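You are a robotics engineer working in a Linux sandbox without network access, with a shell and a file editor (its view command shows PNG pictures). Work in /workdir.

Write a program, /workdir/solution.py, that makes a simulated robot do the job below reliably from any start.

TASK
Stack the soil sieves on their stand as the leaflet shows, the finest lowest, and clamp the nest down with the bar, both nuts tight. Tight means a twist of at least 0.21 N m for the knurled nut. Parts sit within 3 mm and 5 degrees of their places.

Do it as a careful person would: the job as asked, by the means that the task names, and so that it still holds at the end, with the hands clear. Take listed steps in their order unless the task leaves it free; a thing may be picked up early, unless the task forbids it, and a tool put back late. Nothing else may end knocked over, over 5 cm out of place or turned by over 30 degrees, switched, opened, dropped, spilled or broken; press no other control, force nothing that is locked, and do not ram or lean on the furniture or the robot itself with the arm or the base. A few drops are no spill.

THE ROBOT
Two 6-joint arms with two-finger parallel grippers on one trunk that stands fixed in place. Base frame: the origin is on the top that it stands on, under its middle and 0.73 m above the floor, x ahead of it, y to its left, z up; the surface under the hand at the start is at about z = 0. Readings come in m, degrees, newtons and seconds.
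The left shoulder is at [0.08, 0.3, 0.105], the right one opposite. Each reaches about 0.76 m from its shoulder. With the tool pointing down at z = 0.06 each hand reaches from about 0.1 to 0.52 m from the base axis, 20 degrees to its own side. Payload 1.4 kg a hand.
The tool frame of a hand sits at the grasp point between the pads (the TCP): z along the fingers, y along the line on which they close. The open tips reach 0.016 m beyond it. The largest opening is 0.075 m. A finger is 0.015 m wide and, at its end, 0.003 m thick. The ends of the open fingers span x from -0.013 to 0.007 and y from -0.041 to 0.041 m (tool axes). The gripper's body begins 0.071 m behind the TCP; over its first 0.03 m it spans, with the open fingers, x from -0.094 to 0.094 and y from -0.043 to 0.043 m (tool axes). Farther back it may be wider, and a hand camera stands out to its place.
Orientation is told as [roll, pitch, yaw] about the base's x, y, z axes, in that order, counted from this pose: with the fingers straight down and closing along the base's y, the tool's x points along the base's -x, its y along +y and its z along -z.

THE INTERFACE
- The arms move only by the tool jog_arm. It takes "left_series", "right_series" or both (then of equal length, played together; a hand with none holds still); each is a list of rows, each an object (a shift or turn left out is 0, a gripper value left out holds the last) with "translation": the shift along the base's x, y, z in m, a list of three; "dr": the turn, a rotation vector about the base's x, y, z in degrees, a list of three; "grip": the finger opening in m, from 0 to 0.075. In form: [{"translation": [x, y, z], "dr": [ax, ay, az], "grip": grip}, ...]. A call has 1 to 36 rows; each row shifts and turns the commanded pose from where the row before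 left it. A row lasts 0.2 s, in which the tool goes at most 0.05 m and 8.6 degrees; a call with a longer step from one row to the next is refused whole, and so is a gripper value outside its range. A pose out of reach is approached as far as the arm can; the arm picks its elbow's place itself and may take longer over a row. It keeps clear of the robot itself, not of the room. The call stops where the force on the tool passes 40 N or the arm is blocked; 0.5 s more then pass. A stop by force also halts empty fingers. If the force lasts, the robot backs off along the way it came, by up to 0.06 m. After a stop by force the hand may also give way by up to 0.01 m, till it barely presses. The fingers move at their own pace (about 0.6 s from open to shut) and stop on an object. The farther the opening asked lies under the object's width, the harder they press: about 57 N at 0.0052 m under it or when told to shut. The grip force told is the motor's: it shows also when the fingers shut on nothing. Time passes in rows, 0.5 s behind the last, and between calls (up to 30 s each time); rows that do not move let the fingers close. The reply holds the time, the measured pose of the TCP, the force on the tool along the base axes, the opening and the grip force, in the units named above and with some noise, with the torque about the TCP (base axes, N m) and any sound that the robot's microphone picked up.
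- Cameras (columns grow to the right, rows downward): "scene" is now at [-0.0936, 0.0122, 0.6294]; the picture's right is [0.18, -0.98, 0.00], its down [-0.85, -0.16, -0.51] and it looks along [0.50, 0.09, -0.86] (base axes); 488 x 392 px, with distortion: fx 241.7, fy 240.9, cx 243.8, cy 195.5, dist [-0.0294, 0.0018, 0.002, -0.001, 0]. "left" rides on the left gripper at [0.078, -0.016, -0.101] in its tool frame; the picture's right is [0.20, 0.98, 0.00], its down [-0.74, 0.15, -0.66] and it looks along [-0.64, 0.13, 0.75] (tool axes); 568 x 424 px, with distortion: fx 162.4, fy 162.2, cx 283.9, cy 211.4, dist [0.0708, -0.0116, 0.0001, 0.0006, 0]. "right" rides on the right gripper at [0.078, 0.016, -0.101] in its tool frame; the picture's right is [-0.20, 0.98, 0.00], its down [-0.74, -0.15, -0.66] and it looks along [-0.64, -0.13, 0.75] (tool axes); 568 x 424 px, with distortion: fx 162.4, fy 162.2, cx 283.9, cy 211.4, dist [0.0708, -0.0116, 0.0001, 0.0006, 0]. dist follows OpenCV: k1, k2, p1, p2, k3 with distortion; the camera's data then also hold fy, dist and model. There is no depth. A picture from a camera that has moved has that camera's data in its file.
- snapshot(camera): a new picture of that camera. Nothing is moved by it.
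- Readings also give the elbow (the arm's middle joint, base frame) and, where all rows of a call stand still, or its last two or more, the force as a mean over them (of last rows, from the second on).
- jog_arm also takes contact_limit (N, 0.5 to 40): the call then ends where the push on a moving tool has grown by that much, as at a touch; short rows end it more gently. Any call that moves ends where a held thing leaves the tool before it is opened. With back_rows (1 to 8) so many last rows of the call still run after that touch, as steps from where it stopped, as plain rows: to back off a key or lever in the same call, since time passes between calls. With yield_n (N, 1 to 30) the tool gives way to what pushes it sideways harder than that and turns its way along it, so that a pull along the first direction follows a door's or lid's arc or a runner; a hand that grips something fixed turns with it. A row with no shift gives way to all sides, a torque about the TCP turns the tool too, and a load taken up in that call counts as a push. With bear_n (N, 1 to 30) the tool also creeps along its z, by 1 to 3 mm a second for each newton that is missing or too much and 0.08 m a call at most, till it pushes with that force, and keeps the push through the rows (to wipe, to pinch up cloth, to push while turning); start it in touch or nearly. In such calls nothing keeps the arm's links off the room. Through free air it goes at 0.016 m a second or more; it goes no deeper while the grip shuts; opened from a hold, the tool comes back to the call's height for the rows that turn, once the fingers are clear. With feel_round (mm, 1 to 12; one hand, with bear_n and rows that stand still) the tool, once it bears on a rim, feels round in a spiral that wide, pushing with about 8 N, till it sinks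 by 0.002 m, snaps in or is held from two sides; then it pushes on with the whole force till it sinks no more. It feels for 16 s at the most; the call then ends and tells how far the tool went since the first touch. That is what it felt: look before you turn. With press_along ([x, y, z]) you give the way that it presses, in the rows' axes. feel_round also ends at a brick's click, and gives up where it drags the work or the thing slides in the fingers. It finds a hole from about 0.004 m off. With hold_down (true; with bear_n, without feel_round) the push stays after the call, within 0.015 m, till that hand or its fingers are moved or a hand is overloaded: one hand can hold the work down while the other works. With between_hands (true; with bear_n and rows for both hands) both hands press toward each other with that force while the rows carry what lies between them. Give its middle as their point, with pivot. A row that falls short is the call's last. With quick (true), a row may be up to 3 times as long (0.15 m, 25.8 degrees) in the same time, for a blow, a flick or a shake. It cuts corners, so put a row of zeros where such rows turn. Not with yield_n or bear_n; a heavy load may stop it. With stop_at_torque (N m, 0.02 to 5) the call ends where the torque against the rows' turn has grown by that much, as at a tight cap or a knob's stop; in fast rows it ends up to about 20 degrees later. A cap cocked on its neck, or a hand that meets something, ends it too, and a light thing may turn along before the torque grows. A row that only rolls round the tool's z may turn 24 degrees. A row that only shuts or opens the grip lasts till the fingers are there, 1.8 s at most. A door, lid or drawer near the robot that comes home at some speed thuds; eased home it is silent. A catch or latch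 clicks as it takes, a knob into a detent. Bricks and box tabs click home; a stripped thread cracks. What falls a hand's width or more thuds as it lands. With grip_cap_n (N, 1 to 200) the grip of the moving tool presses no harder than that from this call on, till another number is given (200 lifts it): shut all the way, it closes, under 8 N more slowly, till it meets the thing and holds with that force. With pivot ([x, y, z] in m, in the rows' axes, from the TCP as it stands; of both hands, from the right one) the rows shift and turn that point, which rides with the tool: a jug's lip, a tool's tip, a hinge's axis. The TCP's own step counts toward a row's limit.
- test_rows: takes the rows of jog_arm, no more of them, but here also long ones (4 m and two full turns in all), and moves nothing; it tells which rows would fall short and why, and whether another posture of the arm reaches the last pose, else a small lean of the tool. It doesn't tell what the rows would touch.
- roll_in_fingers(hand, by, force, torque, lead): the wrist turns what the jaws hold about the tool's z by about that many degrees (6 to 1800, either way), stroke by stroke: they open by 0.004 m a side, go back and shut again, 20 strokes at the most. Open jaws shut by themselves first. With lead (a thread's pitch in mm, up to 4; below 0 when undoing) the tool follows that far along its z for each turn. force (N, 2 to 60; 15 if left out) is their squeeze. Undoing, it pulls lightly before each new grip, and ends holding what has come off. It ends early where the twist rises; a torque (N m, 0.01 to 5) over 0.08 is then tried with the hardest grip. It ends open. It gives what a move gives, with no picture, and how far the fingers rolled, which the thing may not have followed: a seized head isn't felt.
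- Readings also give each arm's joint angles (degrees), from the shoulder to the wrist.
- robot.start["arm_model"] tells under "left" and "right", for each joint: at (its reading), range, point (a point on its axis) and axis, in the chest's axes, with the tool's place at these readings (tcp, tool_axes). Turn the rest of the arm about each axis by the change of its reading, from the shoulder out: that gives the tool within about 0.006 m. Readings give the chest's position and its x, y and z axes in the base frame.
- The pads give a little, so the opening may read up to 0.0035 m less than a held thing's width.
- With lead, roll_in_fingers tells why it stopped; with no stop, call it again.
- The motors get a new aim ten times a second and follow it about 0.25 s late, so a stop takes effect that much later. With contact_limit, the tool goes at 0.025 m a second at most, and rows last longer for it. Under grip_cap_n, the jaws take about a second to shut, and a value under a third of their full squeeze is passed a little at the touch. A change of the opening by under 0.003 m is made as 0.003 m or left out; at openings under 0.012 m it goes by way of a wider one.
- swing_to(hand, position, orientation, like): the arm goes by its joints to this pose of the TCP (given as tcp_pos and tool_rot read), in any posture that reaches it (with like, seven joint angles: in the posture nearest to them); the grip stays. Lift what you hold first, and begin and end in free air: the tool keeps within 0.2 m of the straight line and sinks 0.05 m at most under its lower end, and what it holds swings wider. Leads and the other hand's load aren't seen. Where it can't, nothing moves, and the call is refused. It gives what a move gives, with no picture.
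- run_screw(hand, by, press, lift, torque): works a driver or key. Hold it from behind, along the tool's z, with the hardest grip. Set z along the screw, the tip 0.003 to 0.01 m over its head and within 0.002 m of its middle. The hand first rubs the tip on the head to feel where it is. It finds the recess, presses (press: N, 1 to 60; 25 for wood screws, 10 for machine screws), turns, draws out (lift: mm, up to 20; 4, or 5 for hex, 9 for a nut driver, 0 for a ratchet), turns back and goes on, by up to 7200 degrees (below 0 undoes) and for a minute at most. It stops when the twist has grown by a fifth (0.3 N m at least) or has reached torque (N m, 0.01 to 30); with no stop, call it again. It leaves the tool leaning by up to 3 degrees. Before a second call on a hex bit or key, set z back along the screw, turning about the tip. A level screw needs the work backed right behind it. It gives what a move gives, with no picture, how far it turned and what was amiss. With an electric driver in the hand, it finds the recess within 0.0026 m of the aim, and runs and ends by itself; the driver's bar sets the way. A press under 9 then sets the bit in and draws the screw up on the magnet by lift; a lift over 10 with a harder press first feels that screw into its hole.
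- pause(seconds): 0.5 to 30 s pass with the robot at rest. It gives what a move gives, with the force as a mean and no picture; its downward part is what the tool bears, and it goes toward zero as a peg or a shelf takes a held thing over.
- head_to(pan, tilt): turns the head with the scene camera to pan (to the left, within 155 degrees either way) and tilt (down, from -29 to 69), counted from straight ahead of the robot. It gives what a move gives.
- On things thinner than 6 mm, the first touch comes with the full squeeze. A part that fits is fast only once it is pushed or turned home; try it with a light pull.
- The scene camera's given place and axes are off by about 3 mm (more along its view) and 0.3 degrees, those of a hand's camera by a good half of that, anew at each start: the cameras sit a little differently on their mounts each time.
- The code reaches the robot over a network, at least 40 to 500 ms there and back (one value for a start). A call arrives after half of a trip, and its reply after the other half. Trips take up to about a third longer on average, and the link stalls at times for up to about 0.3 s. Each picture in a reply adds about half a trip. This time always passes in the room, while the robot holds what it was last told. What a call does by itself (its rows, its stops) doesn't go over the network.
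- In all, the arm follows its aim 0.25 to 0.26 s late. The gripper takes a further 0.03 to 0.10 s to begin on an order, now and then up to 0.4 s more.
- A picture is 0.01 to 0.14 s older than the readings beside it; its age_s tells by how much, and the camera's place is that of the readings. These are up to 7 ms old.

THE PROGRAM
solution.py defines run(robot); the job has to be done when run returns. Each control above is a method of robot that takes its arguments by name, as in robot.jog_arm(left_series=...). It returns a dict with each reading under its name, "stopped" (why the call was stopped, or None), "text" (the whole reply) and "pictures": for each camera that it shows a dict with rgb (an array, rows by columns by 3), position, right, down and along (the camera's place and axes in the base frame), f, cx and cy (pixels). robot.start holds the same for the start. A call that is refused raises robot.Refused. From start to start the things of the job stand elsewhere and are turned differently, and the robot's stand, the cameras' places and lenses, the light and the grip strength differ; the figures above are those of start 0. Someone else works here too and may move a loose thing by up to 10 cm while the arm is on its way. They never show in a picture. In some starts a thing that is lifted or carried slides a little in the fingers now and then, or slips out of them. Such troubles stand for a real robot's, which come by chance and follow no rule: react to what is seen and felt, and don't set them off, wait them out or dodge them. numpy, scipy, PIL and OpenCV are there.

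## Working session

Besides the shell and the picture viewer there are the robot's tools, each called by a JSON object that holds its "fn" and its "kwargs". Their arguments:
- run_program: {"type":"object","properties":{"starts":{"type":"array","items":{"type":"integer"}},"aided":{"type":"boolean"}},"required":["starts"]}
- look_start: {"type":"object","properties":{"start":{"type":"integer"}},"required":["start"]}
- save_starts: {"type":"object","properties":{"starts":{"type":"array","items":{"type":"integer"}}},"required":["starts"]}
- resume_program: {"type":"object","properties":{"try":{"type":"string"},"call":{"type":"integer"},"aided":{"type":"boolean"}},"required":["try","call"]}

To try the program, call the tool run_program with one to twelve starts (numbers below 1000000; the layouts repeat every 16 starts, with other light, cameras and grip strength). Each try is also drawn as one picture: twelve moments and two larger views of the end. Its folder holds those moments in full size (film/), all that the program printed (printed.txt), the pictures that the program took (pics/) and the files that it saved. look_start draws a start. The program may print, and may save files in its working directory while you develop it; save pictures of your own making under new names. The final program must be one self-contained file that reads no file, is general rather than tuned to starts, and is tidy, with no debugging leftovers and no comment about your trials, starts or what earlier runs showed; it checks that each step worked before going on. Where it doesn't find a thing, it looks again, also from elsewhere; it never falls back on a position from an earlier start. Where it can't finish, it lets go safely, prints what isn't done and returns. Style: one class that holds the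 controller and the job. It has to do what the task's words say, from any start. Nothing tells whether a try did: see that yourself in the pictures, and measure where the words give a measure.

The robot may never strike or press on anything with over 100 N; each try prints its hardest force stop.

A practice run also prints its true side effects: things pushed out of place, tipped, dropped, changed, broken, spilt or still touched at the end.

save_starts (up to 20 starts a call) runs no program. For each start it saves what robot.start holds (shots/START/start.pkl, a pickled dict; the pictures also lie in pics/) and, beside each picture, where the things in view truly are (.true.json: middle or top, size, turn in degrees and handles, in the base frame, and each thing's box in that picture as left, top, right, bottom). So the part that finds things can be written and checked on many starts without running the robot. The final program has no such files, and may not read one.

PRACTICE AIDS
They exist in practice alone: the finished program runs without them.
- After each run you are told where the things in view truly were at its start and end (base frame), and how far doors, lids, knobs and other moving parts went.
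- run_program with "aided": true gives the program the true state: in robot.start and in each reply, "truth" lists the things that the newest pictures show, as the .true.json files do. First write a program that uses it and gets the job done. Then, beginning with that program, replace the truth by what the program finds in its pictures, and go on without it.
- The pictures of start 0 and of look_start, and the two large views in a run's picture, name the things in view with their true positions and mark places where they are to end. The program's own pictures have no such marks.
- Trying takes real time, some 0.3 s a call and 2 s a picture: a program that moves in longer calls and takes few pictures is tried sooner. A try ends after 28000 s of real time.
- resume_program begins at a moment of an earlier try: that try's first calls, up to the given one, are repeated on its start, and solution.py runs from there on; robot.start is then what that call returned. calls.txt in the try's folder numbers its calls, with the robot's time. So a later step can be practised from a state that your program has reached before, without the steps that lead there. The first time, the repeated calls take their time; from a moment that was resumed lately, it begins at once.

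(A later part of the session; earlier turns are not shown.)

```bash
cd /workdir; cat src/a_model.py
```

```text
"""Stacks the soil sieves on their stand and clamps the nest with the bar and the two nuts.

Things are found by matching drawings of them with the pictures. Each sighting feeds a Kalman filter
that holds the places of the things and the errors of the arms' readings. Lengths are in metres and
angles in degrees; a pose is a 4 x 4 matrix, and most helpers also take whole stacks of poses.
"""
from itertools import product
from types import SimpleNamespace as Rec

import cv2
import numpy as np
from numpy.linalg import inv, norm
from scipy.sparse.csgraph import dijkstra
from scipy.spatial.transform import Rotation

# ---------------------------------------------------------------------------------------- geometry

X, Y, Z = range(3)


def shift(x=0.0, y=0.0, z=0.0):
    offset = np.stack(np.broadcast_arrays(x, y, z), -1)
    pose = np.zeros(offset.shape[:-1] + (4, 4)) + np.eye(4)
    pose[..., :3, 3] = offset
    return pose


def turn(axis, degrees):
    angle, i, j = np.radians(degrees), (axis + 1) % 3, (axis + 2) % 3
    pose = np.zeros(np.shape(angle) + (4, 4)) + np.eye(4)
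    pose[..., i, i] = pose[..., j, j] = np.cos(angle)
    pose[..., j, i], pose[..., i, j] = np.sin(angle), -np.sin(angle)
    return pose


def frame(position, rotation):
    pose = shift(*position)
    pose[:3, :3] = rotation.as_matrix()
    return pose


def carry(pose, points):
    return np.asarray(points) @ np.swapaxes(pose[..., :3, :3], -1, -2) + pose[..., None, :3, 3]


def gap(pose, origin):
    """The shift and the rotation vector (in radians) that lead from origin to pose."""
    return np.r_[pose[:3, 3] - origin[:3, 3], Rotation.from_matrix(pose[:3, :3] @ origin[:3, :3].T).as_rotvec()]


def stepped(pose, step):
    """The pose after a step as gap tells it."""
    return frame(pose[:3, 3] + step[:3], Rotation.from_rotvec(step[3:]) * Rotation.from_matrix(pose[:3, :3]))


def between(start, end, count):
    return np.array([stepped(start, gap(end, start) * share) for share in np.linspace(0, 1, count + 1)])


def spread(metres, degrees):
    """The covariance of a pose that is uncertain by so much."""
    return np.diag([metres ** 2] * 3 + [np.radians(degrees) ** 2] * 3)


def heading(pose):
    return np.degrees(np.arctan2(pose[..., 1, 0], pose[..., 0, 0]))


def lean(pose):
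    return np.degrees(np.arccos(np.clip(pose[..., 2, 2], -1, 1)))


# ----------------------------------------------------------------------------------------- the arms

SIDE = {'left': 1, 'right': -1}
OTHER = {'left': 'right', 'right': 'left'}
SHOULDER = {hand: shift(.06, .3 * side, .105) for hand, side in SIDE.items()}
LOWEST = np.array([-148, -88, 2, -88, -88, -118])
HIGHEST = np.array([148, 118, 175, 88, 88, 118])
DOWN = turn(Y, 180)
WRIST_TO_TCP = shift(.044, 0, .1663)


def links(shoulder, q):
    """The poses of upper arm, forearm, wrist and tool at the joint angles q."""
    upper = shoulder @ turn(Z, q[..., 0]) @ shift(x=.02) @ turn(Y, q[..., 1])
    fore = upper @ shift(z=.264) @ turn(Y, q[..., 2] - 90)
    wrist = fore @ shift(.245, 0, .06) @ turn(Y, q[..., 3] - 90)
    return upper, fore, wrist, wrist @ shift(z=-.074) @ turn(X, q[..., 4]) @ turn(Z, q[..., 5]) @ DOWN @ WRIST_TO_TCP


def forward(shoulder, q):
    return links(shoulder, q)[-1]


def backward(shoulder, tool):
    """The joint angles for a pose of the tool; they are NaN where it is out of reach."""
    tool = inv(shoulder) @ tool
    x, y, z = np.moveaxis((tool @ inv(WRIST_TO_TCP))[..., :3, 3], -1, 0)
    yaw = np.arctan2(y, x)
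    wrist = turn(Z, -np.degrees(yaw)) @ tool @ DOWN
    pitch = np.arctan2(wrist[..., 0, 2], wrist[..., 2, 2])
    out, up = np.hypot(x, y) - .02 + .074 * np.sin(pitch), z + .074 * np.cos(pitch)
    span, upper, fore = np.hypot(out, up), .264, np.hypot(.245, .06)
    with np.errstate(invalid='ignore'):
        lift = np.arctan2(out, up) - np.arccos((upper ** 2 + span ** 2 - fore ** 2) / (2 * upper * span))
        bend = np.arccos((span ** 2 - upper ** 2 - fore ** 2) / (2 * upper * fore)) + np.arctan2(.06, .245)
    swing, roll = np.arcsin(np.clip(-wrist[..., 1, 2], -1, 1)), np.arctan2(wrist[..., 1, 0], wrist[..., 1, 1])
    return np.degrees(np.stack([yaw, lift, bend, pitch - lift - bend + np.pi, swing, roll], -1))


def leeway(q):
    """How far the joints stay from their limits and from the stretched arm."""
    return np.nan_to_num(np.minimum(np.minimum(q - LOWEST, HIGHEST - q).min(-1), q[..., 2] - 22), nan=-99)


def weight_on(q):
    """The relative torque that gravity puts on each joint."""
    upper, fore, wrist = np.moveaxis(np.radians(np.cumsum(q[..., 1:4], -1) - [0, 104, 180]), -1, 0)
    swing = np.radians(q[..., 4])
    hand = -np.sin(wrist) * (.3 + .7 * np.cos(swing))
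    return np.stack([0 * hand, np.sin(upper) + .7 * np.cos(fore) + .3 * hand, np.cos(fore) + .4 * hand, hand,
                     -np.sin(swing) * np.cos(wrist), 0 * hand], -1)


def pointing(azimuth, tilt):
    """The tool leaning so that its fingers point towards azimuth; they close along a level line."""
    return turn(Z, azimuth) @ turn(Y, -np.asarray(tilt)) @ DOWN


def beads(*strings):
    """Spheres (x, y, z, radius), from strings of them given by the first, the last and their number."""
    return np.vstack([np.linspace(*string) for string in strings])


ARM_SPHERES = (beads(((0, 0, .03, .05), (0, 0, .264, .05), 5)),
               beads(((.04, 0, .06, .045), (.245, 0, .06, .045), 5)),
               beads(((.02, 0, -.04, .035), (.075, 0, -.074, .035), 2), ((-.015, 0, -.074, .03), (.04, 0, -.074, .035), 2)))
HAND_SPHERES = beads(*[((-.002, y, z, .013), (-.085, y, z, .013), 6) for y in (-.029, 0, .029) for z in (-.061, -.077)],
                     ((-.044, 0, -.105, .032), (-.044, 0, -.17, .035), 3), ((-.01, 0, -.12, .015), (.06, 0, -.115, .015), 4))
FINGER_SPHERES = beads(((.004, .001, .009, .004), (.001, .011, -.04, .011), 6),
                       ((-.004, .001, .012, .004), (-.024, .003, -.017, .006), 4),
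                       ((-.016, .007, -.03, .009), (-.05, .01, -.045, .011), 3),
                       ((-.038, .006, -.03, .007), (-.084, .011, -.055, .011), 4))
FINGER_SECTIONS = ((.012, .003, .008, -.004), (.016, .003, -.002, -.005), (-.015, .0075, .009, -.028),
                   (-.056, .026, .009, -.095), (-.07, .026, .01, -.097))


def hand_spheres(hand, opening):
    """The fingers' spheres and those of the rest of the hand, in the tool's frame."""
    finger = FINGER_SPHERES + [0, opening / 2, 0, 0]
    return np.vstack([finger, finger * [1, -1, 1, 1]]), np.vstack([HAND_SPHERES, [.088, -.018 * SIDE[hand], -.11, .023]])


def arm_spheres(shoulder, q):
    return np.concatenate([placed_spheres(*pair) for pair in zip(links(shoulder, q), ARM_SPHERES)], -2)


def placed_spheres(pose, spheres):
    centres = carry(pose, spheres[:, :3])
    return np.concatenate([centres, np.broadcast_to(spheres[:, 3:], centres.shape[:-1] + (1,))], -1)


# --------------------------------------------------------------------------------------- the things

PLATE_TOP, ROD_OFFSET, ROD_TOP = .018, .078, .191
RIM_RADIUS, SPIGOT, BAR_HEIGHT, NUT_HEIGHT = .05, .007, .016, .02
SIEVES = ('blue', 'green', 'yellow', 'red')

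# Red, green and blue as they look where the table is 140, 140, 140; the fourth number marks bare metal.
TABLE, BLACK, STEEL, MESH = np.array([(140, 140, 140, 0), (50, 50, 50, 0), (158, 158, 153, 1), (122, 118, 113, 0)])
PLATE, WHITE, PAPER, CARD = np.array([(197, 189, 178, 0), (215, 208, 200, 0), (250, 246, 245, 0), (125, 95, 65, 0)])
PAINT = dict(zip(SIEVES, np.array([(50, 76, 145, 0), (48, 110, 66, 0), (196, 165, 45, 0), (175, 56, 50, 0)])))


def lathe(profile, colours, x=0.0):
    """The faces of a round body with a profile of (radius, height) corners."""
    return [('wall' if a[0] == b[0] else 'disc', (x, 0.0), a, b, colour) for a, b, colour in zip(profile, profile[1:], colours)]


def shelter(radius, height):
    """The space under a round body, which lies in its shadow."""
    return [('shadow', (0.0, 0.0), (radius, height), (0, height), None)]


def block(low, high, colour):
    return [('box', (0.0, 0.0), low, high, colour)]


def raised(faces, x, y, z):
    """The same faces at another place."""
    return [(kind, xy, tuple(np.add(a, (x, y, z))), tuple(np.add(b, (x, y, z))), colour) if kind == 'box' else
            (kind, (xy[0] + x, xy[1] + y), (a[0], a[1] + z), (b[0], b[1] + z), colour)
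            for kind, xy, a, b, colour in faces]


def post(radius, bottom, top, x=0.0):
    return shift(x, 0, (bottom + top) / 2), np.array([radius, (top - bottom) / 2])


def slab(low, high):
    return shift(*np.add(low, high) / 2), np.subtract(high, low) / 2


def catalogue():
    """For each kind of thing the faces that it shows, the solids that it fills and the turns to seek it in."""
    def kind(faces, solids, yaws=(0,), rest=np.eye(4), blur=.25):
        return Rec(faces=faces, solids=solids, yaws=list(yaws), rest=rest, blur=blur)

    spigot = [(.0443, 0), (.0443, SPIGOT), (RIM_RADIUS, SPIGOT)]
    stand = block((-.1, -.0678, .0013), (.1, .0678, .017), PLATE)
    stand += lathe([(.0527, PLATE_TOP), (.0527, .025), (.0575, .025), (.0575, PLATE_TOP)], [BLACK * 1.2] * 3)
    bar = block((-.096, -.019, .0004), (.096, .019, .0156), STEEL)
    bar += lathe([(.0125, BAR_HEIGHT + 1e-5), (0, BAR_HEIGHT + 1e-5)], [STEEL * .5])
    for x in (-ROD_OFFSET, ROD_OFFSET):
        stand += lathe([(.004, .022), (.004, ROD_TOP), (0, ROD_TOP)], [STEEL] * 2, x)
        bar += lathe([(.0049, BAR_HEIGHT + 1e-5), (0, BAR_HEIGHT + 1e-5)], [BLACK], x)
    sieve = spigot + [(RIM_RADIUS, .035), (.0474, .035), (.0474, .0102), (.0432, .0102), (0, .0102)]
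    return dict(
        {name: kind(lathe(sieve, [paint, paint, paint, .85 * paint, .6 * paint, .42 * paint, MESH]) + shelter(.0499, SPIGOT),
                    [post(RIM_RADIUS, 0, .035)])
         for name, paint in PAINT.items()},
        stand=kind(stand, [slab((-.1, -.068, 0), (.1, .068, PLATE_TOP)), post(.057, 0, .025),
                           post(.004, 0, ROD_TOP, -ROD_OFFSET), post(.004, 0, ROD_TOP, ROD_OFFSET)], range(0, 180, 12)),
        pan=kind(lathe([(RIM_RADIUS, 0), (RIM_RADIUS, .03), (.0475, .03), (.0475, .0045), (0, .0045)],
                       [.95 * WHITE, WHITE, 1.05 * WHITE, .86 * WHITE]), [post(RIM_RADIUS, 0, .03)]),
        lid=kind(lathe(spigot + [(RIM_RADIUS, .0108), (.0106, .0108), (.0106, .0327), (0, .0327)],
                       [WHITE, WHITE, .9 * WHITE, WHITE, BLACK, BLACK]) + shelter(.0499, SPIGOT), [post(RIM_RADIUS, 0, .011), post(.0105, .011, .033)]),
        bar=kind(bar, [slab((-.096, -.019, 0), (.096, .019, BAR_HEIGHT))], range(0, 180, 6)),
        nut=kind(lathe([(.0087, 0), (.0087, .0065), (.0162, .0065), (.0162, NUT_HEIGHT), (.0042, NUT_HEIGHT), (0, NUT_HEIGHT)],
                       [.9 * BLACK] * 4 + [.2 * BLACK]), [post(.016, 0, NUT_HEIGHT)]),
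        leaflet=kind(block((0, -.21, 0), (.002, .21, .305), PAPER),
                     [(turn(Y, 30) @ shift(z=.153), np.array([.003, .21, .153])), slab((.13, -.21, 0), (.19, .21, .24))], (-6, 0, 6), turn(Y, 30), 3),
        packet=kind(block((-.055, -.08, 0), (.055, .06, .05), WHITE) + block((-.055, .06, 0), (.055, .08, .05), CARD),
                    [slab((-.055, -.08, 0), (.055, .08, .05))], range(0, 360, 20), blur=3))


KINDS = catalogue()

# For each part: where the TCP grips it (off its middle, above its foot), the fingers' opening, the height of
# its seat on the stand, and how far it sinks into that seat.
HANDLING = {name: Rec(aside=.0488, height=.031, opening=.026, seat=PLATE_TOP + .023 + .028 * i, depth=SPIGOT)
            for i, name in enumerate(SIEVES)}
HANDLING.update(pan=Rec(aside=.0488, height=.027, opening=.026, seat=PLATE_TOP, depth=.0085),
                lid=Rec(aside=0, height=.0295, opening=.044, seat=PLATE_TOP + .135, depth=SPIGOT),
                bar=Rec(aside=0, height=.0185, opening=.06, seat=PLATE_TOP + .146, depth=ROD_TOP - PLATE_TOP - .146),
                nut=Rec(aside=0, height=.0195, opening=.052, seat=ROD_TOP, depth=0))
TABLE_TOP = slab((-1, -1, -.1), (1, 1, 0))
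FIXTURES = [slab((.745, -1, 0), (1, 1, 1)), post(.06, 0, .06), (turn(Y, -12) @ shift(z=.35), np.array([.045, .35]))]
FIXTURES += [(shift(*shoulder[:2, 3]) @ pose, size) for shoulder in SHOULDER.values()
             for pose, size in (slab((-.035, -.1, 0), (.035, .1, .01)), post(.05, 0, .1))]


def distance(spheres, solids):
    """The least distance between spheres and solids, which are cylinders or boxes with their half sizes."""
    least = np.full(spheres.shape[:-2], 1.0)
    for pose, size in solids:
        local = abs((spheres[..., :3] - pose[:3, 3]) @ pose[:3, :3])
        if len(size) == 2:
            local = np.stack([np.hypot(local[..., 0], local[..., 1]), local[..., 2]], -1)
        excess = local - size
        signed = norm(np.maximum(excess, 0), axis=-1) + np.minimum(excess.max(-1), 0)
        least = np.minimum(least, (signed - spheres[..., 3]).min(-1))
    return least


def cover(solids):
    """Small spheres over the top and the bottom of solids."""
    spheres = []
    for pose, size in solids:
        half = size[[0, -2]]
        points = np.array(list(product(*[np.linspace(-h, h, int(h / .009) + 2) for h in half], (-size[-1], size[-1]))))
        if len(size) == 2:
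            points[:, :2] *= (abs(points[:, :2]).max(1) / np.maximum(norm(points[:, :2], axis=1), 1e-9))[:, None]
        spheres.append(np.c_[carry(pose, points), np.zeros(len(points))])
    return np.vstack(spheres)
```

```bash
cd /workdir; cat src/b_vision.py
```

```text
# ------------------------------------------------------------------------------------------- vision

def view_of(picture):
    rgb = picture['rgb'].astype(np.float32)
    axes = Rotation.from_matrix(np.array([picture['right'], picture['down'], picture['along']]).T)
    return Rec(pose=frame(picture['position'], axes), dist=np.array(picture['dist'], float),
               lens=np.array([[picture['f'], 0, picture['cx']], [0, picture['fy'], picture['cy']], [0, 0, 1]]),
               fine=cv2.GaussianBlur(rgb, (0, 0), .6), soft=cv2.GaussianBlur(rgb, (0, 0), 1.3),
               hidden=np.zeros(rgb.shape[:2], np.uint8))


def project(view, points):
    depth = np.maximum(points[..., 2], 1e-3)
    x, y = points[..., 0] / depth, points[..., 1] / depth
    r = np.minimum(x * x + y * y, 5)
    k1, k2, p1, p2, k3 = view.dist
    return np.stack([view.lens[0, 0] * (x * k + 2 * p1 * x * y + p2 * (r + 2 * x * x)) + view.lens[0, 2],
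                     view.lens[1, 1] * (y * k + p1 * (r + 2 * y * y) + 2 * p2 * x * y) + view.lens[1, 2]], -1)


def rays(view, pixels):
    flat = cv2.undistortPointsIter(pixels.reshape(-1, 1, 2), view.lens, view.dist, None, None, (3, 20, 1e-9))[:, 0]
    return np.c_[flat, np.ones(len(flat))]


def sample(image, pixels):
    pixels = pixels.astype(np.float32)
    return cv2.remap(image, pixels[..., 0], pixels[..., 1], cv2.INTER_LINEAR, borderMode=cv2.BORDER_REPLICATE)


def in_sight(view, points):
    """Which of these points lie in the picture and not behind the robot."""
    pixels, size = project(view, points), np.array(view.hidden.shape[::-1])
    column, row = np.moveaxis(np.clip(pixels, 0, size - 1).astype(int), -1, 0)
    return (pixels > 3).all(-1) & (pixels < size - 4).all(-1) & (points[..., 2] > .01) & (view.hidden[row, column] == 0)


def hide(view, corners):
    """Marks the part of the picture that a convex piece of the robot covers."""
    outline = cv2.convexHull(np.clip(project(view, corners), -4000, 4000).round().astype(np.int32))
    cv2.fillConvexPoly(view.hidden, outline, 1)
    cv2.polylines(view.hidden, [outline], True, 1, 7)


def cast(bodies, directions):
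    """For rays from the camera: how far they go, and the colour, the face and whether it is bare metal."""
    count = len(directions)
    seen = Rec(depth=np.full(count, 9.), colour=np.zeros((count, 3)) + TABLE[:3],
               face=np.full(count, -1), metal=np.zeros(count, bool))

    def hit(depth, valid, colour, shade, face):
        valid = valid & (depth > 0) & (depth < seen.depth)
        if valid.any():
            seen.depth[valid], seen.face[valid], seen.metal[valid] = depth[valid], face, colour[3] > 0
            seen.colour[valid] = shade * colour[:3]

    number, shadows = 0, []
    with np.errstate(all='ignore'):
        for faces, pose in bodies:
            eye, way = inv(pose)[:3, 3], directions @ pose[:3, :3]
            level = (way[:, :2] ** 2).sum(1)
            for kind, xy, a, b, colour in faces:
                number += 3
                off = eye[:2] - xy
                if kind == 'disc':
                    depth = (a[1] - eye[2]) / way[:, 2]
                    radius = np.hypot(*(off + depth[:, None] * way[:, :2]).T)
                    hit(depth, (radius - a[0]) * (radius - b[0]) <= 0, colour, 1, number)
                elif kind == 'wall':
                    along = way[:, :2] @ off
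                    root = np.sqrt(along ** 2 - level * (off @ off - a[0] ** 2))
                    for side, depth in enumerate([(-along - root) / level, (root - along) / level]):
                        height = eye[2] + depth * way[:, 2]
                        hit(depth, (height - a[1]) * (height - b[1]) <= 0, colour, (.85, .7)[side], number + side)
                elif kind == 'shadow':
                    shadows.append((eye - (*xy, a[1]), way, a[0]))
                else:
                    low, high = (a - eye) / way, (b - eye) / way
                    entries = np.minimum(low, high)
                    depth = entries.max(1)
                    for axis, shade in enumerate((.78, .78, 1)):
                        hit(depth, (depth < np.maximum(low, high).min(1)) & (entries[:, axis] == depth), colour, shade, number + axis)
    shaded = np.zeros(count, bool)
    for eye, way, radius in shadows:
        x, y, z = (eye + seen.depth[:, None] * way).T
        shaded |= (np.hypot(x, y) < radius) & (z < 1e-4) & (z > -.06)
    seen.colour[shaded] *= .35
    return seen


def edge_points(faces, eye, pitch):
    """Points on the edges and silhouettes of faces, about pitch radians apart, and the edges' directions."""
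    points, ways, circles = [], [], set()

    def count(length, place, least):
        return int(np.clip(length / (pitch * norm(place - eye)), least, 120))

    def line(a, b):
        a, b = np.array(a, float), np.array(b, float)
        n = count(norm(b - a), (a + b) / 2, 1)
        points.append(a + (np.arange(n)[:, None] + .5) / n * (b - a))
        ways.append(np.tile((b - a) / norm(b - a), (n, 1)))

    for kind, xy, a, b, _ in faces:
        if kind == 'box':
            for corner, axis in product(product(*zip(a, b)), range(3)):
                if corner[axis] == a[axis]:
                    line(corner, np.where(np.arange(3) == axis, b, corner))
            continue
        for radius, height in (a, b):
            if kind != 'shadow' and radius > 0 and (xy, radius, height) not in circles:
                circles.add((xy, radius, height))
                t = np.linspace(0, 2 * np.pi, count(2 * np.pi * radius, np.array([*xy, height]), 10), endpoint=False)
                points.append(np.c_[radius * np.cos(t), radius * np.sin(t), 0 * t] + [*xy, height])
                ways.append(np.c_[-np.sin(t), np.cos(t), 0 * t])
        if kind == 'wall':
            off = eye[:2] - xy
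            for t in np.arctan2(off[1], off[0]) + np.arccos(min(1, a[0] / norm(off))) * np.array([-1, 1]):
                foot = xy + a[0] * np.array([np.cos(t), np.sin(t)])
                line([*foot, a[1]], [*foot, b[1]])
    return np.vstack(points), np.vstack(ways)


def outline(view, faces, pose, others, spacing=3):
    """The edges that the picture should show of a thing, each with the change of colour across it."""
    points, ways = edge_points(faces, inv(pose)[:3, 3], spacing / view.lens[0, 0])
    shown = in_sight(view, carry(pose, points))
    if shown.sum() < 8:
        return None
    points, ways = points[shown], ways[shown]
    places = carry(pose, points)
    pixels, ranges = project(view, places), norm(places, axis=1)
    normals = (project(view, carry(pose, points + 1e-4 * ways)) - pixels) @ [[0, 1], [-1, 0]]
    normals /= np.maximum(norm(normals, axis=1), 1e-12)[:, None]
    seen = cast([(faces, pose), *others],
                np.vstack([places / ranges[:, None], rays(view, np.vstack([pixels + .6 * normals, pixels - .6 * normals]))]))
    on, ahead, behind = np.arange(3 * len(points)).reshape(3, -1)
    change = seen.colour[ahead] - seen.colour[behind]
    chroma = change - change.mean(1, keepdims=True)
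    coloured = norm(chroma, axis=1) > 45
    metal = (seen.metal[ahead] | seen.metal[behind]) & (norm(change, axis=1) < 120) & ~coloured
    keep = (seen.depth[on] > ranges - .0006) & (seen.face[ahead] != seen.face[behind]) & (metal | (norm(change, axis=1) > 20))
    if keep.sum() < 8:
        return None
    change[coloured], change[metal] = (chroma + .5 * (change - chroma))[coloured], 23
    contrast = norm(change[keep], axis=1)
    return Rec(points=points[keep], pixels=pixels[keep], normals=normals[keep], metal=metal[keep],
               change=change[keep] / contrast[:, None], weight=np.clip(contrast / 80, .3, 1))


def nearest_edges(view, edges, reach):
    """How many pixels off each expected edge the picture has one, and how sure that is."""
    offsets = np.arange(-reach - 1, reach + 1.01, .25)
    profile = (sample(view.fine, edges.pixels[:, None] + offsets[:, None] * edges.normals[:, None]) * edges.change[:, None]).sum(2)
    slope, offsets = profile[:, 4:] - profile[:, :-4], offsets[3:-3]
    slope = np.where(edges.metal[:, None], abs(slope), slope)
    before, here, after = slope[:, :-2], slope[:, 1:-1], slope[:, 2:]
    merit = ((here >= after) & (here > before)) * np.clip(here, 0, 30) * np.exp(-.5 * (offsets / (.6 * reach)) ** 2)
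    best = np.arange(len(merit)), merit.argmax(1)
    offset = offsets[best[1]] + .125 * (before - after)[best] / np.minimum((before - 2 * here + after)[best], -1e-6)
    sure = np.clip((here[best] - 3) / 12, 0, 1) * (merit[best] > 0)
    return np.where(sure > 0, offset, 0), sure


def refine(view, faces, pose, guess, covariance, others):
    """Draws a pose onto the nearest edges of the picture."""
    prior = inv(covariance)
    for reach in (3, 2, 1.5):
        edges = outline(view, faces, pose, others)
        if edges is None:
            return None
        offset, sure = nearest_edges(view, edges, reach)
        goal = edges.pixels + offset[:, None] * edges.normals
        for _ in range(4):
            places = carry(pose, edges.points)
            pixels = project(view, places)
            miss = ((goal - pixels) * edges.normals).sum(1)
            slope = ((project(view, places + 1e-5 * np.eye(3)[:, None]) - pixels) * edges.normals).sum(2).T / 1e-5
            slope = np.c_[slope, np.cross(places - pose[:3, 3], slope)]
            weight = 2 * sure * edges.weight / (1 + (miss / (.3 * reach)) ** 2)
            information = slope.T @ (slope * weight[:, None])
            pose = stepped(pose, np.linalg.solve(information + prior, slope.T @ (weight * miss) - prior @ gap(pose, guess)))
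    return Rec(pose=pose, information=information, surprise=gap(pose, guess) @ prior @ gap(pose, guess),
               score=np.average(sure * np.exp(-miss ** 2), weights=edges.weight), evidence=edges.weight.sum())


def fit(view, faces, guess, covariance, others=()):
    """The pose before the camera in which the faces best match the picture, or None if they are out of sight."""
    edges = outline(view, faces, guess, others, 5)
    if edges is None:
        return None
    random, root = np.random.default_rng(0), np.linalg.cholesky(covariance)
    few = random.permutation(len(edges.points))[:160]
    arms, across, weight = edges.points[few] @ guess[:3, :3].T, 1.5 * edges.normals[few], edges.weight[few]

    def merit(draws):
        steps = draws @ root.T
        turned = arms @ Rotation.from_rotvec(steps[:, 3:]).as_matrix().transpose(0, 2, 1)
        pixels = project(view, turned + (guess[:3, 3] + steps[:, :3])[:, None])
        slope = ((sample(view.soft, pixels + across) - sample(view.soft, pixels - across)) * edges.change[few]).sum(2)
        slope = np.where(edges.metal[few], .6 * abs(slope), slope)
        return np.tanh(slope / (40 * weight)) @ weight / weight.sum() - .003 * (draws ** 2).sum(1)

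    draws = np.vstack([np.zeros(6), 1.1 * random.normal(size=(1200, 6))])
    draws = draws[np.argsort(-merit(draws))[:20]]
    for scale in (.5, .35, .25, .18, .12, .08, .05):
        nearby = draws[:, None] + scale * random.normal(size=(len(draws), 25, 6)) * (np.arange(25) > 0)[:, None]
        draws = nearby[np.arange(len(draws)), merit(nearby.reshape(-1, 6)).reshape(len(draws), -1).argmax(1)]
    fits = [refine(view, faces, stepped(guess, root @ draw), guess, covariance, others)
            for draw in (np.zeros(6), *draws[np.argsort(-merit(draws))[[0, 3]]])]
    return max(filter(None, fits), key=lambda found: found.score - .003 * found.surprise, default=None)


CELL = .003
GRID = np.stack(np.meshgrid(np.arange(-.05, .85, CELL), np.arange(-.95, .95, CELL), 0, indexing='ij'), -1)[:, :, 0]
VIVID = 2.5 * np.eye(3) - .5


def top_view(view, eye, known):
    """The picture laid onto the table top, as its difference from the bare table, with the known things left out."""
    points = carry(inv(eye), GRID)
    image, valid = sample(view.fine, project(view, points)), in_sight(view, points) & (GRID[..., 0] < .74)
    coarse = points[1::3, 1::3]
    taken = (cast(known, coarse.reshape(-1, 3)).face >= 0).reshape(coarse.shape[:2]).astype(np.uint8)
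    valid &= cv2.resize(cv2.dilate(taken, np.ones((2, 2))), valid.shape[::-1]) == 0
    small, usable = image[::4, ::4], (valid & (abs(GRID[..., 1]) < .7))[::4, ::4]
    if usable.sum() < 30:
        return Rec(image=0 * image, valid=0 * valid)
    table = overall = np.median(small[usable], 0) + 1
    for tolerance, blur in ((.15, 12), (.1, 8), (.07, 6)):
        bare = (usable * np.exp(-((small / table - 1) ** 2).mean(2) / tolerance ** 2)).astype(np.float32)[..., None]
        table = ((cv2.GaussianBlur(small * bare, (0, 0), blur) + 1e-3 * overall)
                 / (cv2.GaussianBlur(bare, (0, 0), blur)[..., None] + 1e-3))
    return Rec(image=(image / cv2.resize(table, valid.shape[::-1]) - 1) @ VIVID * valid[..., None], valid=valid)


def spot(top, eye, kind, low, high):
    """The places between the corners low and high that look most like a thing: (merit, x, y, yaw), best first."""
    half = int(max(norm(pose[:2, 3]) + norm(size[:-1]) for pose, size in kind.solids) / CELL) + 14
    tile = int(np.clip(eye[2, 3] * .2 / CELL, 10, 40)) * (1 if len(kind.yaws) == 1 else 2)
    pad = half + tile
    image = cv2.copyMakeBorder(top.image.astype(np.float32), *[pad] * 4, cv2.BORDER_CONSTANT)
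    power, valid = (image ** 2).sum(2), np.pad(top.valid, pad).astype(np.float32)
    window = GRID[:2 * half + 1, :2 * half + 1] - GRID[half, half]
    first, last = ((np.clip([low, high], (0, -.75), (.72, .75)) - GRID[0, 0, :2]) / CELL).astype(int)
    found = []
    for i, j in product(range(first[0], last[0], tile), range(first[1], last[1], tile)):
        area = np.s_[i + tile:i + 2 * pad, j + tile:j + 2 * pad]
        if power[area].sum() < 1:
            continue
        middle = GRID[0, 0] + CELL * np.array([i + tile // 2, j + tile // 2, 0])
        directions = carry(inv(eye), window + middle).reshape(-1, 3)
        for yaw in kind.yaws:
            seen = cast([(kind.faces, inv(eye) @ shift(*middle) @ turn(Z, yaw) @ kind.rest)], directions)
            body = (seen.face >= 0).reshape(window.shape[:2]).astype(np.float32)
            shadow = .3 * cv2.GaussianBlur(body, (0, 0), 3) * (1 - body)
            model = (seen.colour.reshape(window.shape) / TABLE[:3] - 1) @ VIVID - shadow[..., None]
            mask = cv2.dilate(body, cv2.getStructuringElement(cv2.MORPH_ELLIPSE, (9, 9)))
            model = cv2.GaussianBlur(model.astype(np.float32), (0, 0), .8) * mask[..., None]
            energy = (model ** 2).sum(2)
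            shared, there, expected = (cv2.matchTemplate(a[area], b, cv2.TM_CCORR) for a, b in
                                       ((image, model), (power, mask), (valid, energy)))
            merit = 2 * shared / (there + .7 * expected + .3 * energy.sum() + 1e-6)
            for _ in range(2):
                cell = np.unravel_index(merit.argmax(), merit.shape)
                found.append((merit[cell], *(GRID[0, 0, :2] + CELL * np.add((i, j), cell)), yaw))
                cv2.circle(merit, (int(cell[1]), int(cell[0])), 12, 0, -1)
    best = []
    for candidate in sorted(found, reverse=True):
        if len(best) < 4 and all(norm(np.subtract(candidate[1:3], other[1:3])) > .025 for other in best):
            best.append(candidate)
    return best
```

```bash
cd /workdir; cat src/c_control.py
```

```text
# ------------------------------------------------------------------------------ controller and job

# The filter's state starts with 30 numbers for each arm: the offsets of its joints, their play, their sag under
# gravity, and the seats of its camera and its shoulder. Then come the scene camera's seat and each thing's x, y, yaw.
ARM_ERRORS = np.r_[1, 1, 1.5, 2.5, 3.5, 4, [.08] * 3, [.12] * 3, [.5] * 6, [.0017] * 3, [.0035] * 3, .01, .01, .004, [.009] * 3]
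SCENE_ERRORS = np.r_[.003, .003, .005, [.006] * 3]
SLOTS = {'left': np.arange(30), 'right': np.arange(30, 60), 'scene': np.arange(60, 66)}
NAMES = ('leaflet', 'stand', 'packet', 'lid', *SIEVES, 'pan', 'nut 1', 'nut 2', 'bar')
PARKED = np.array([0., -35, 80, 55, 0, 0])
BALL = np.array([way / norm(way) for way in product((-1, 0, 1), repeat=3) if any(way)])


class SieveJob:
    """Drives the robot through the job. A step that goes wrong raises RuntimeError, and is then tried anew."""

    def __init__(self, robot):
        self.robot, self.now = robot, robot.start
        self.random = np.random.default_rng(0)
        self.things = {name: Rec(name=name, kind=KINDS[name.split()[0]], handling=HANDLING.get(name.split()[0]),
                                 slots=66 + 3 * i + np.arange(3), known=False, mounted=False, height=0.0)
                       for i, name in enumerate(NAMES)}
        self.stand = self.things['stand']
        self.covariance = np.diag(np.r_[ARM_ERRORS, ARM_ERRORS, SCENE_ERRORS, np.zeros(3 * len(NAMES))] ** 2)
        self.state = np.zeros(len(self.covariance))
        self.mounts = {hand: inv(self.reading(hand)) @ view_of(robot.start['pictures'][hand]).pose for hand in SIDE}
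        self.last_seen_from = {hand: backward(SHOULDER[hand], self.reading(hand)) for hand in SIDE}
        self.aims = {hand: self.reading(hand) for hand in SIDE}
        self.loads = dict.fromkeys(SIDE)

    # ------------------------------------------------------------------------------ where things are

    def reading(self, hand):
        return frame(self.now[f'{hand}_tcp_pos'], Rotation.from_euler('xyz', self.now[f'{hand}_tool_rot'], degrees=True)) @ DOWN

    def opening(self, hand):
        return self.now[f'{hand}_gripper_width']

    def joint_errors(self, hand, q, state=None):
        offset, play, sag = (self.state if state is None else state)[SLOTS[hand][:18]].reshape(3, 6)
        return offset + play + sag * weight_on(q)

    def joints(self, hand):
        """The true joint angles."""
        q = backward(SHOULDER[hand], self.reading(hand))
        return q + self.joint_errors(hand, q)

    def as_read(self, hand, q):
        return q - self.joint_errors(hand, q - self.joint_errors(hand, q))

    def shoulder(self, hand, state=None):
        return stepped(SHOULDER[hand], (self.state if state is None else state)[SLOTS[hand][24:]])

    def tool(self, hand, q=None):
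        """The true pose of the tool, now or at the true joint angles q."""
        return forward(self.shoulder(hand), self.joints(hand) if q is None else q)

    def posture(self, hand, tool):
        return backward(self.shoulder(hand), tool)

    def mount(self, hand, state=None):
        return stepped(self.mounts[hand], (self.state if state is None else state)[SLOTS[hand][18:24]])

    def eye(self, view, state=None):
        """The true pose of the camera that took a picture."""
        state = self.state if state is None else state
        if view.camera == 'scene':
            return view.pose @ stepped(np.eye(4), state[SLOTS['scene']])
        q = view.q + self.joint_errors(view.camera, view.q, state)
        return forward(self.shoulder(view.camera, state), q) @ self.mount(view.camera, state)

    def pose(self, thing, state=None):
        x, y, yaw = (self.state if state is None else state)[thing.slots]
        pose = shift(x, y, thing.height) @ turn(Z, yaw) @ thing.kind.rest
        return self.pose(self.stand, state) @ pose if thing.mounted else pose

    def hold(self, hand):
        """The pose of the held part in the tool's frame."""
        return self.mount(hand) @ self.loads[hand].pose

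    def assume(self, thing, place, doubt, height=0.0, mounted=False):
        """Takes a thing to lie at (x, y, yaw), on the table or in the stand's frame, give or take doubt."""
        thing.known, thing.height, thing.mounted = True, height, mounted
        self.state[thing.slots] = place
        self.covariance[thing.slots] = self.covariance[:, thing.slots] = 0
        self.loosen(thing, doubt)

    def loosen(self, thing, doubt):
        turning = np.degrees(doubt / .06) * (len(thing.kind.yaws) > 1)
        self.covariance[thing.slots, thing.slots] += np.square([doubt, doubt, turning])

    def standing(self, but=()):
        return [thing for thing in self.things.values() if thing.known and not any(thing is other for other in but)]

    def nest(self):
        return [thing for thing in self.standing() if thing.mounted]

    # --------------------------------------------------------------------------------------- looking

    def look(self, camera):
        view = view_of(self.robot.snapshot(camera=camera)['pictures'][camera])
        view.camera = camera
        if camera in SIDE:
            view.q = backward(SHOULDER[camera], view.pose @ inv(self.mounts[camera]))
            self.forget_play(camera, view.q)
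            self.hide_fingers(view)
        to_camera = inv(self.eye(view))
        for hand in SIDE.keys() - {camera}:
            spheres = np.vstack([arm_spheres(self.shoulder(hand), self.joints(hand)),
                                 placed_spheres(self.tool(hand), np.vstack(hand_spheres(hand, self.opening(hand))))])
            for *centre, radius in placed_spheres(to_camera, spheres):
                if centre[2] > 1.5 * radius:
                    hide(view, centre + 1.1 * radius * BALL)
        return view

    def forget_play(self, hand, q):
        """A joint that has moved lies anew within its play."""
        kept, slots = np.exp(-abs(q - self.last_seen_from[hand]) / 8 - .03), SLOTS[hand][6:12]
        self.state[slots] *= kept
        self.covariance[slots] *= kept[:, None]
        self.covariance[:, slots] *= kept
        self.covariance[slots, slots] += (1 - kept ** 2) * ARM_ERRORS[6:12] ** 2
        self.last_seen_from[hand] = q

    def hide_fingers(self, view):
        to_camera, half = inv(self.mount(view.camera)), self.opening(view.camera) / 2
        pieces = [[(x, side * (half + y), z) for z, thickness, *edges in sections for x in edges for y in (0, thickness)]
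                  for side in (-1, 1) for sections in (FINGER_SECTIONS[:3], FINGER_SECTIONS[2:])]
        pieces += [product((.01, -.097), (-.045, .045), (-.064, -.09)), product((-.015, -.05), (-.03, .03), (-.09, -.17))]
        for corners in pieces:
            hide(view, carry(to_camera, list(corners)))

    def bodies(self, view, but=()):
        """The faces and the pose before the camera of all that is known."""
        to_camera = inv(self.eye(view))
        bodies = [(thing.kind.faces, to_camera @ self.pose(thing)) for thing in self.standing(but)]
        return bodies + [(load.thing.kind.faces, to_camera @ self.tool(hand) @ self.hold(hand))
                         for hand, load in self.loads.items() if load and not any(load.thing is other for other in but)]

    def expect(self, view, thing, state):
        """Where a thing should lie before the camera, and how that depends on the state."""
        pose = inv(self.eye(view, state)) @ self.pose(thing, state)
        slopes = np.zeros((6, len(state)))
        for slot in {*SLOTS[view.camera], *thing.slots, *self.stand.slots}:
            nudged = state + 1e-6 * (np.arange(len(state)) == slot)
            slopes[:, slot] = gap(inv(self.eye(view, nudged)) @ self.pose(thing, nudged), pose) / 1e-6
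        return pose, slopes

    def sight(self, view, thing):
        """Whether a thing is at its place, or None if the picture can't tell. What is seen goes into the filter."""
        parts = self.nest() if thing is self.stand else []
        faces = thing.kind.faces + [face for part in parts
                                    for face in raised(part.kind.faces, *self.state[part.slots[:2]], part.height)]
        guess, slopes = self.expect(view, thing, self.state)
        leeway_ = 1.5 * slopes @ self.covariance @ slopes.T + spread(.0008, .4)
        found = fit(view, faces, guess, leeway_, self.bodies(view, [thing, *parts]))
        if found is None or found.evidence < 12:
            return None
        if found.score < .45 or found.surprise > 25:
            return False
        place, size = guess[:3, 3], thing.kind.solids[0][1][:2].max()
        blur = thing.kind.blur * norm(place) / view.lens[0, 0]
        noise = spread(blur, np.degrees(blur / size))
        noise[:3, :3] += np.outer(place, place) * (blur / size) ** 2
        pull, state = np.linalg.solve(leeway_, gap(found.pose, guess)), self.state
        for _ in range(3):
            guess, slopes = self.expect(view, thing, state)
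            news = found.information @ (gap(found.pose, guess) + slopes @ (state - self.state)) + pull
            gain = self.covariance @ slopes.T @ inv(np.eye(6) + found.information @ (noise + slopes @ self.covariance @ slopes.T))
            state = self.state + gain @ news
        covariance = self.covariance - gain @ found.information @ slopes @ self.covariance
        self.state, self.covariance = state, (covariance + covariance.T) / 2
        return True

    def seek(self, view, thing, reach):
        """Searches a picture for a thing, within reach of where it was last thought to be."""
        eye, near = self.eye(view), self.state[thing.slots[:2]]
        top = top_view(view, eye, self.bodies(view, [thing] + (self.nest() if thing is self.stand else [])))
        state, covariance, before = self.state.copy(), self.covariance.copy(), dict(vars(thing))
        for merit, x, y, yaw in spot(top, eye, thing.kind, near - reach, near + reach):
            if merit > .55:
                if thing is self.stand and before['known']:
                    yaw += 180 * round((state[thing.slots[2]] - yaw) / 180)
                self.assume(thing, (x, y, yaw), .006)
                if self.sight(view, thing):
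                    return True
        self.state, self.covariance = state, covariance
        vars(thing).update(before)
        return False

    def review(self, view, reach=.8, but=()):
        """Checks the loose things that a picture shows within reach, and follows those that have been moved."""
        place = self.eye(view)[:3, 3]
        near = [thing for thing in self.standing(but) if not thing.mounted and norm(self.pose(thing)[:3, 3] - place) < reach]
        for thing in [thing for thing in near if self.sight(view, thing) is False]:
            self.seek(view, thing, .14)

    def viewpoint(self, hand, target, span, unlike=()):
        """Joint angles in free air from which the hand's camera sees a point, as unlike some others as can be."""
        outward = np.degrees(np.arctan2(*(target - SHOULDER[hand][:3, 3])[1::-1]))
        azimuth, tilt, roll = self.random.uniform((-55, 0, -35), (55, 55, 35), (400, 3)).T
        cameras = pointing(outward + azimuth, tilt) @ turn(Z, roll) @ self.mount(hand)
        askew = self.random.uniform(-.4, .4, (400, 3)) * (1, 1, 0) + (0, 0, 1)
        cameras[:, :3, 3] = target - span * np.einsum('nij,nj->ni', cameras[:, :3, :3], askew)
        q = self.posture(hand, cameras @ inv(self.mount(hand)))
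        q = q[self.leeway(hand, q) > 5]
        room = self.clearance(hand, q)
        if not len(q) or room.max() < .025:
            return None
        novelty = np.min([norm(q - other, axis=1) for other in unlike] + [np.full(len(q), 70)], 0)
        return q[np.argmax(np.minimum(room, .06) * 2000 + novelty)]

    def look_at(self, hand, target, span, unlike=()):
        q = self.viewpoint(hand, np.array(target, float), span, unlike)
        if q is None:
            return None
        self.travel(hand, q)
        return self.look(hand)

    def find(self, thing):
        """Searches the whole table for a thing: with the scene camera, and then with the hands' cameras."""
        thing.known = False
        for hand in SIDE:
            self.park(hand)
        for pan in (0, 35, -35, 0):
            self.turn_head(pan)
            if self.seek(self.look('scene'), thing, 2):
                return self.turn_head(0)
        for hand in SIDE:
            for x, y in ((.45, .05), (.2, .05), (.55, .3), (.35, .35), (.45, .55), (.25, .55)):
                view = self.look_at(hand, (x, y * SIDE[hand], 0), .33)
                if view and self.seek(view, thing, 2):
                    return self.park(hand)
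            self.park(hand)
        raise RuntimeError(f'the {thing.name} is not to be found')

    def turn_head(self, pan):
        if norm(np.subtract(self.now['head pan, tilt'], (pan, 56))) > 1:
            self.now = self.robot.head_to(pan=pan, tilt=56)

    def watch(self, view):
        """Finds how the held part lies in the fingers; tells whether it is still there. Once it has been seen
        there, it can only slide and swing between the pads."""
        load, to_camera = self.loads[view.camera], inv(self.mount(view.camera))
        axes = np.kron(np.eye(2), to_camera[:3, :3])
        axes[:3, 3:] = np.cross(to_camera[:3, :3].T, load.pose[:3, 3] - to_camera[:3, 3]).T
        across, skew = (.0001, .002) if load.seen else (.0012, .02)
        for slide, swing in ((.001, .02), (.004, .12)):
            slip = axes @ np.diag(np.square([slide, across, slide, skew, swing, skew])) @ axes.T
            found = fit(view, load.thing.kind.faces, load.pose, slip, self.bodies(view, [load.thing]))
            if found and found.score > .45 and found.surprise < 16:
                if found.surprise > 1 or not load.seen:
                    load.pose, load.seen = found.pose, True
                return True
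        return False

    # ---------------------------------------------------------------------------------------- moving

    def leeway(self, hand, q):
        return np.minimum(leeway(self.as_read(hand, q)), leeway(q) + 2)

    def solids(self, touching=()):
        """What stands in the way. Of things that may be touched, only the stand's rods count."""
        solids = []
        for thing in self.standing():
            first = 2 * any(thing is other for other in touching)
            solids += [(self.pose(thing) @ inv(thing.kind.rest) @ pose, size) for pose, size in thing.kind.solids[first:]]
        sides = [self.state[thing.slots[1]] for thing in self.standing()]
        walls = [slab((-1, max([.46] + sides) + .13, 0), (1, 2, 1)), slab((-1, -2, 0), (1, min([-.46] + sides) - .16, 1))]
        return solids + FIXTURES + walls + ([] if touching else [TABLE_TOP])

    def clearance(self, hand, q, opening=None, load=None, touching=()):
        """The room around the arm at each of the joint angles q. The load is a thing with its pose in the tool's
        frame; it and the fingers may come up to the table and to other things if they are touching these."""
        if load is None and self.loads[hand]:
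            load = self.loads[hand].thing, self.hold(hand)
        fingers, body = hand_spheres(hand, self.opening(hand) if opening is None else opening)
        if load:
            fingers = np.vstack([fingers, placed_spheres(load[1], cover(load[0].kind.solids))])
        tool, other = self.tool(hand, q), OTHER[hand]
        body = np.concatenate([placed_spheres(tool, body), arm_spheres(self.shoulder(hand), q)[..., 3:, :]], -2)
        knots = [*arm_spheres(self.shoulder(other), self.joints(other))[::2, :3], *carry(self.tool(other), [(0, 0, -.04), (0, 0, -.13)])]
        other_arm = [(shift(*centre), np.array([.09, .09])) for centre in knots]
        return np.minimum(distance(body, self.solids() + other_arm),
                          distance(placed_spheres(tool, fingers), self.solids(touching) + other_arm))

    def route(self, hand, goal, opening):
        """A short and roomy path of joint angles to the goal, over waypoints whose legs are checked as needed."""
        def strain(q, room):
            tipped = lean(self.tool(hand, q) @ self.hold(hand)) if self.loads[hand] else 0
            return 1 + (np.maximum(.03 - room, 0) / .008) ** 2 + (tipped / 12) ** 2

        def shortest(nodes, neighbours):
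            lengths = norm((nodes[:, None] - nodes) * (7, 7, 5, 3, 3, 2), axis=2) / 1000
            near = lengths.argsort().argsort() <= neighbours
            strains = strain(nodes, self.clearance(hand, nodes, opening))
            costs, checked = np.where(near | near.T, lengths * np.sqrt(np.outer(strains, strains)) + .02, np.inf), set()
            while len(checked) < 1000:
                total, previous = dijkstra(costs, indices=0, return_predecessors=True)
                if np.isinf(total[-1]):
                    break
                path = [len(nodes) - 1]
                while path[0]:
                    path.insert(0, previous[path[0]])
                legs = set(zip(path, path[1:])) - checked
                if not legs:
                    return nodes[path]
                for i, j in legs:
                    q = np.linspace(nodes[i], nodes[j], int(lengths[i, j] / .012) + 3)
                    room = self.clearance(hand, q, opening)
                    costs[i, j] = lengths[i, j] * strain(q, room).mean() + .02 if room.min() > least else np.inf
                checked |= legs
            raise RuntimeError(f'there is no free way for the {hand} hand')

        start = self.joints(hand)
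        ends = np.array([start, goal])
        least = min(.005, self.clearance(hand, ends, opening).min() - .002)
        bearing, out, up = np.array(list(product(np.radians(range(0, 360, 30)), (.06, .13), (.005, .05)))).T
        escapes = np.vstack([shift(out * np.cos(bearing), out * np.sin(bearing), up), shift(z=[.02, .05, .1])])
        mixed = self.tool(hand, start + self.random.random((300, 1)) * (goal - start))
        mixed = shift(*self.random.uniform((-.17, -.15, 0), (.1, .15, .2), (300, 3)).T) @ mixed
        nodes = self.posture(hand, np.vstack([mixed, *(escapes @ end for end in self.tool(hand, ends))]))
        nodes = nodes[self.leeway(hand, nodes) > 2]
        nodes = nodes[self.clearance(hand, nodes, opening) > .008]
        return shortest(shortest(np.vstack([start, nodes, goal]), 30), len(nodes))

    def jog(self, hand, rows, **options):
        """Plays rows, and tells why they were stopped, if they were."""
        for first in range(0, len(rows), 36):
            self.now = self.robot.jog_arm(**{f'{hand}_series': rows[first:first + 36]}, **options)
            why = self.now['stopped'] or next((text for key, text in self.now.items() if 'out of reach' in key), None)
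            if why:
                self.aims[hand] = self.reading(hand)
                return why
        return None

    def follow(self, hand, path, grip=None, **options):
        """Leads the tool through a path of true joint angles. Half of what the soft joints left undone of the
        last move is made up for; the rest is friction, which comes and goes."""
        poses = [between(self.reading(hand), self.aims[hand], 2)[1], *forward(SHOULDER[hand], self.as_read(hand, path))]
        steps = [gap(b, a) for a, b in zip(poses, poses[1:])]
        rows = [{'translation': step[:3].tolist(), 'dr': np.degrees(step[3:]).tolist()} for step in steps]
        if grip is not None:
            rows[0]['grip'] = grip
        self.aims[hand] = poses[-1]
        return self.jog(hand, rows + [{}], **options)

    def travel(self, hand, goal, grip=None):
        """Goes to the true joint angles of the goal, round whatever is in the way."""
        corners = self.route(hand, goal, max(grip or 0, self.opening(hand)))
        fine = np.vstack([np.linspace(a, b, 61)[1:] for a, b in zip(corners, corners[1:])])
        poses = self.tool(hand, np.vstack([corners[0], fine]))
        steps = np.array([gap(b, a) for a, b in zip(poses, poses[1:])])
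        pace = np.clip(.012 + .4 * self.clearance(hand, fine), .012, .035)
        clock = np.cumsum(np.maximum(norm(steps[:, :3], axis=1) / pace, np.degrees(norm(steps[:, 3:], axis=1)) / (200 * pace)))
        ticks = np.linspace(0, clock[-1], int(clock[-1]) + 2)[1:]
        if why := self.follow(hand, np.array([np.interp(ticks, clock, angles) for angles in fine.T]).T, grip):
            raise RuntimeError(f'the {hand} arm was stopped: {why}')

    def park(self, hand):
        if abs(self.joints(hand) - PARKED).max() > 12:
            self.travel(hand, PARKED)

    def move(self, hand, goal, pace=.008, **options):
        """Takes the tool straight to a true pose, and tells why it was stopped, if it was."""
        step = gap(goal, self.tool(hand))
        count = int(max(norm(step[:3]) / pace, np.degrees(norm(step[3:])) / 5)) + 1
        path = self.posture(hand, between(self.tool(hand), goal, count)[1:])
        if self.leeway(hand, path).min() < -2:
            raise RuntimeError(f'the place is out of the {hand} arm\'s reach')
        return self.follow(hand, path, **options)

    def reach(self, hand, goal, within):
        """Moves to a true pose, again if it takes that to get there."""
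        for _ in range(3):
            miss = gap(goal, self.tool(hand))
            if max(norm(miss[:3]), .06 * norm(miss[3:])) > within and (why := self.move(hand, goal)):
                raise RuntimeError(f'the {hand} arm was stopped: {why}')

    def grip(self, hand, opening, **options):
        self.jog(hand, [{'grip': float(opening)}], **options)
```

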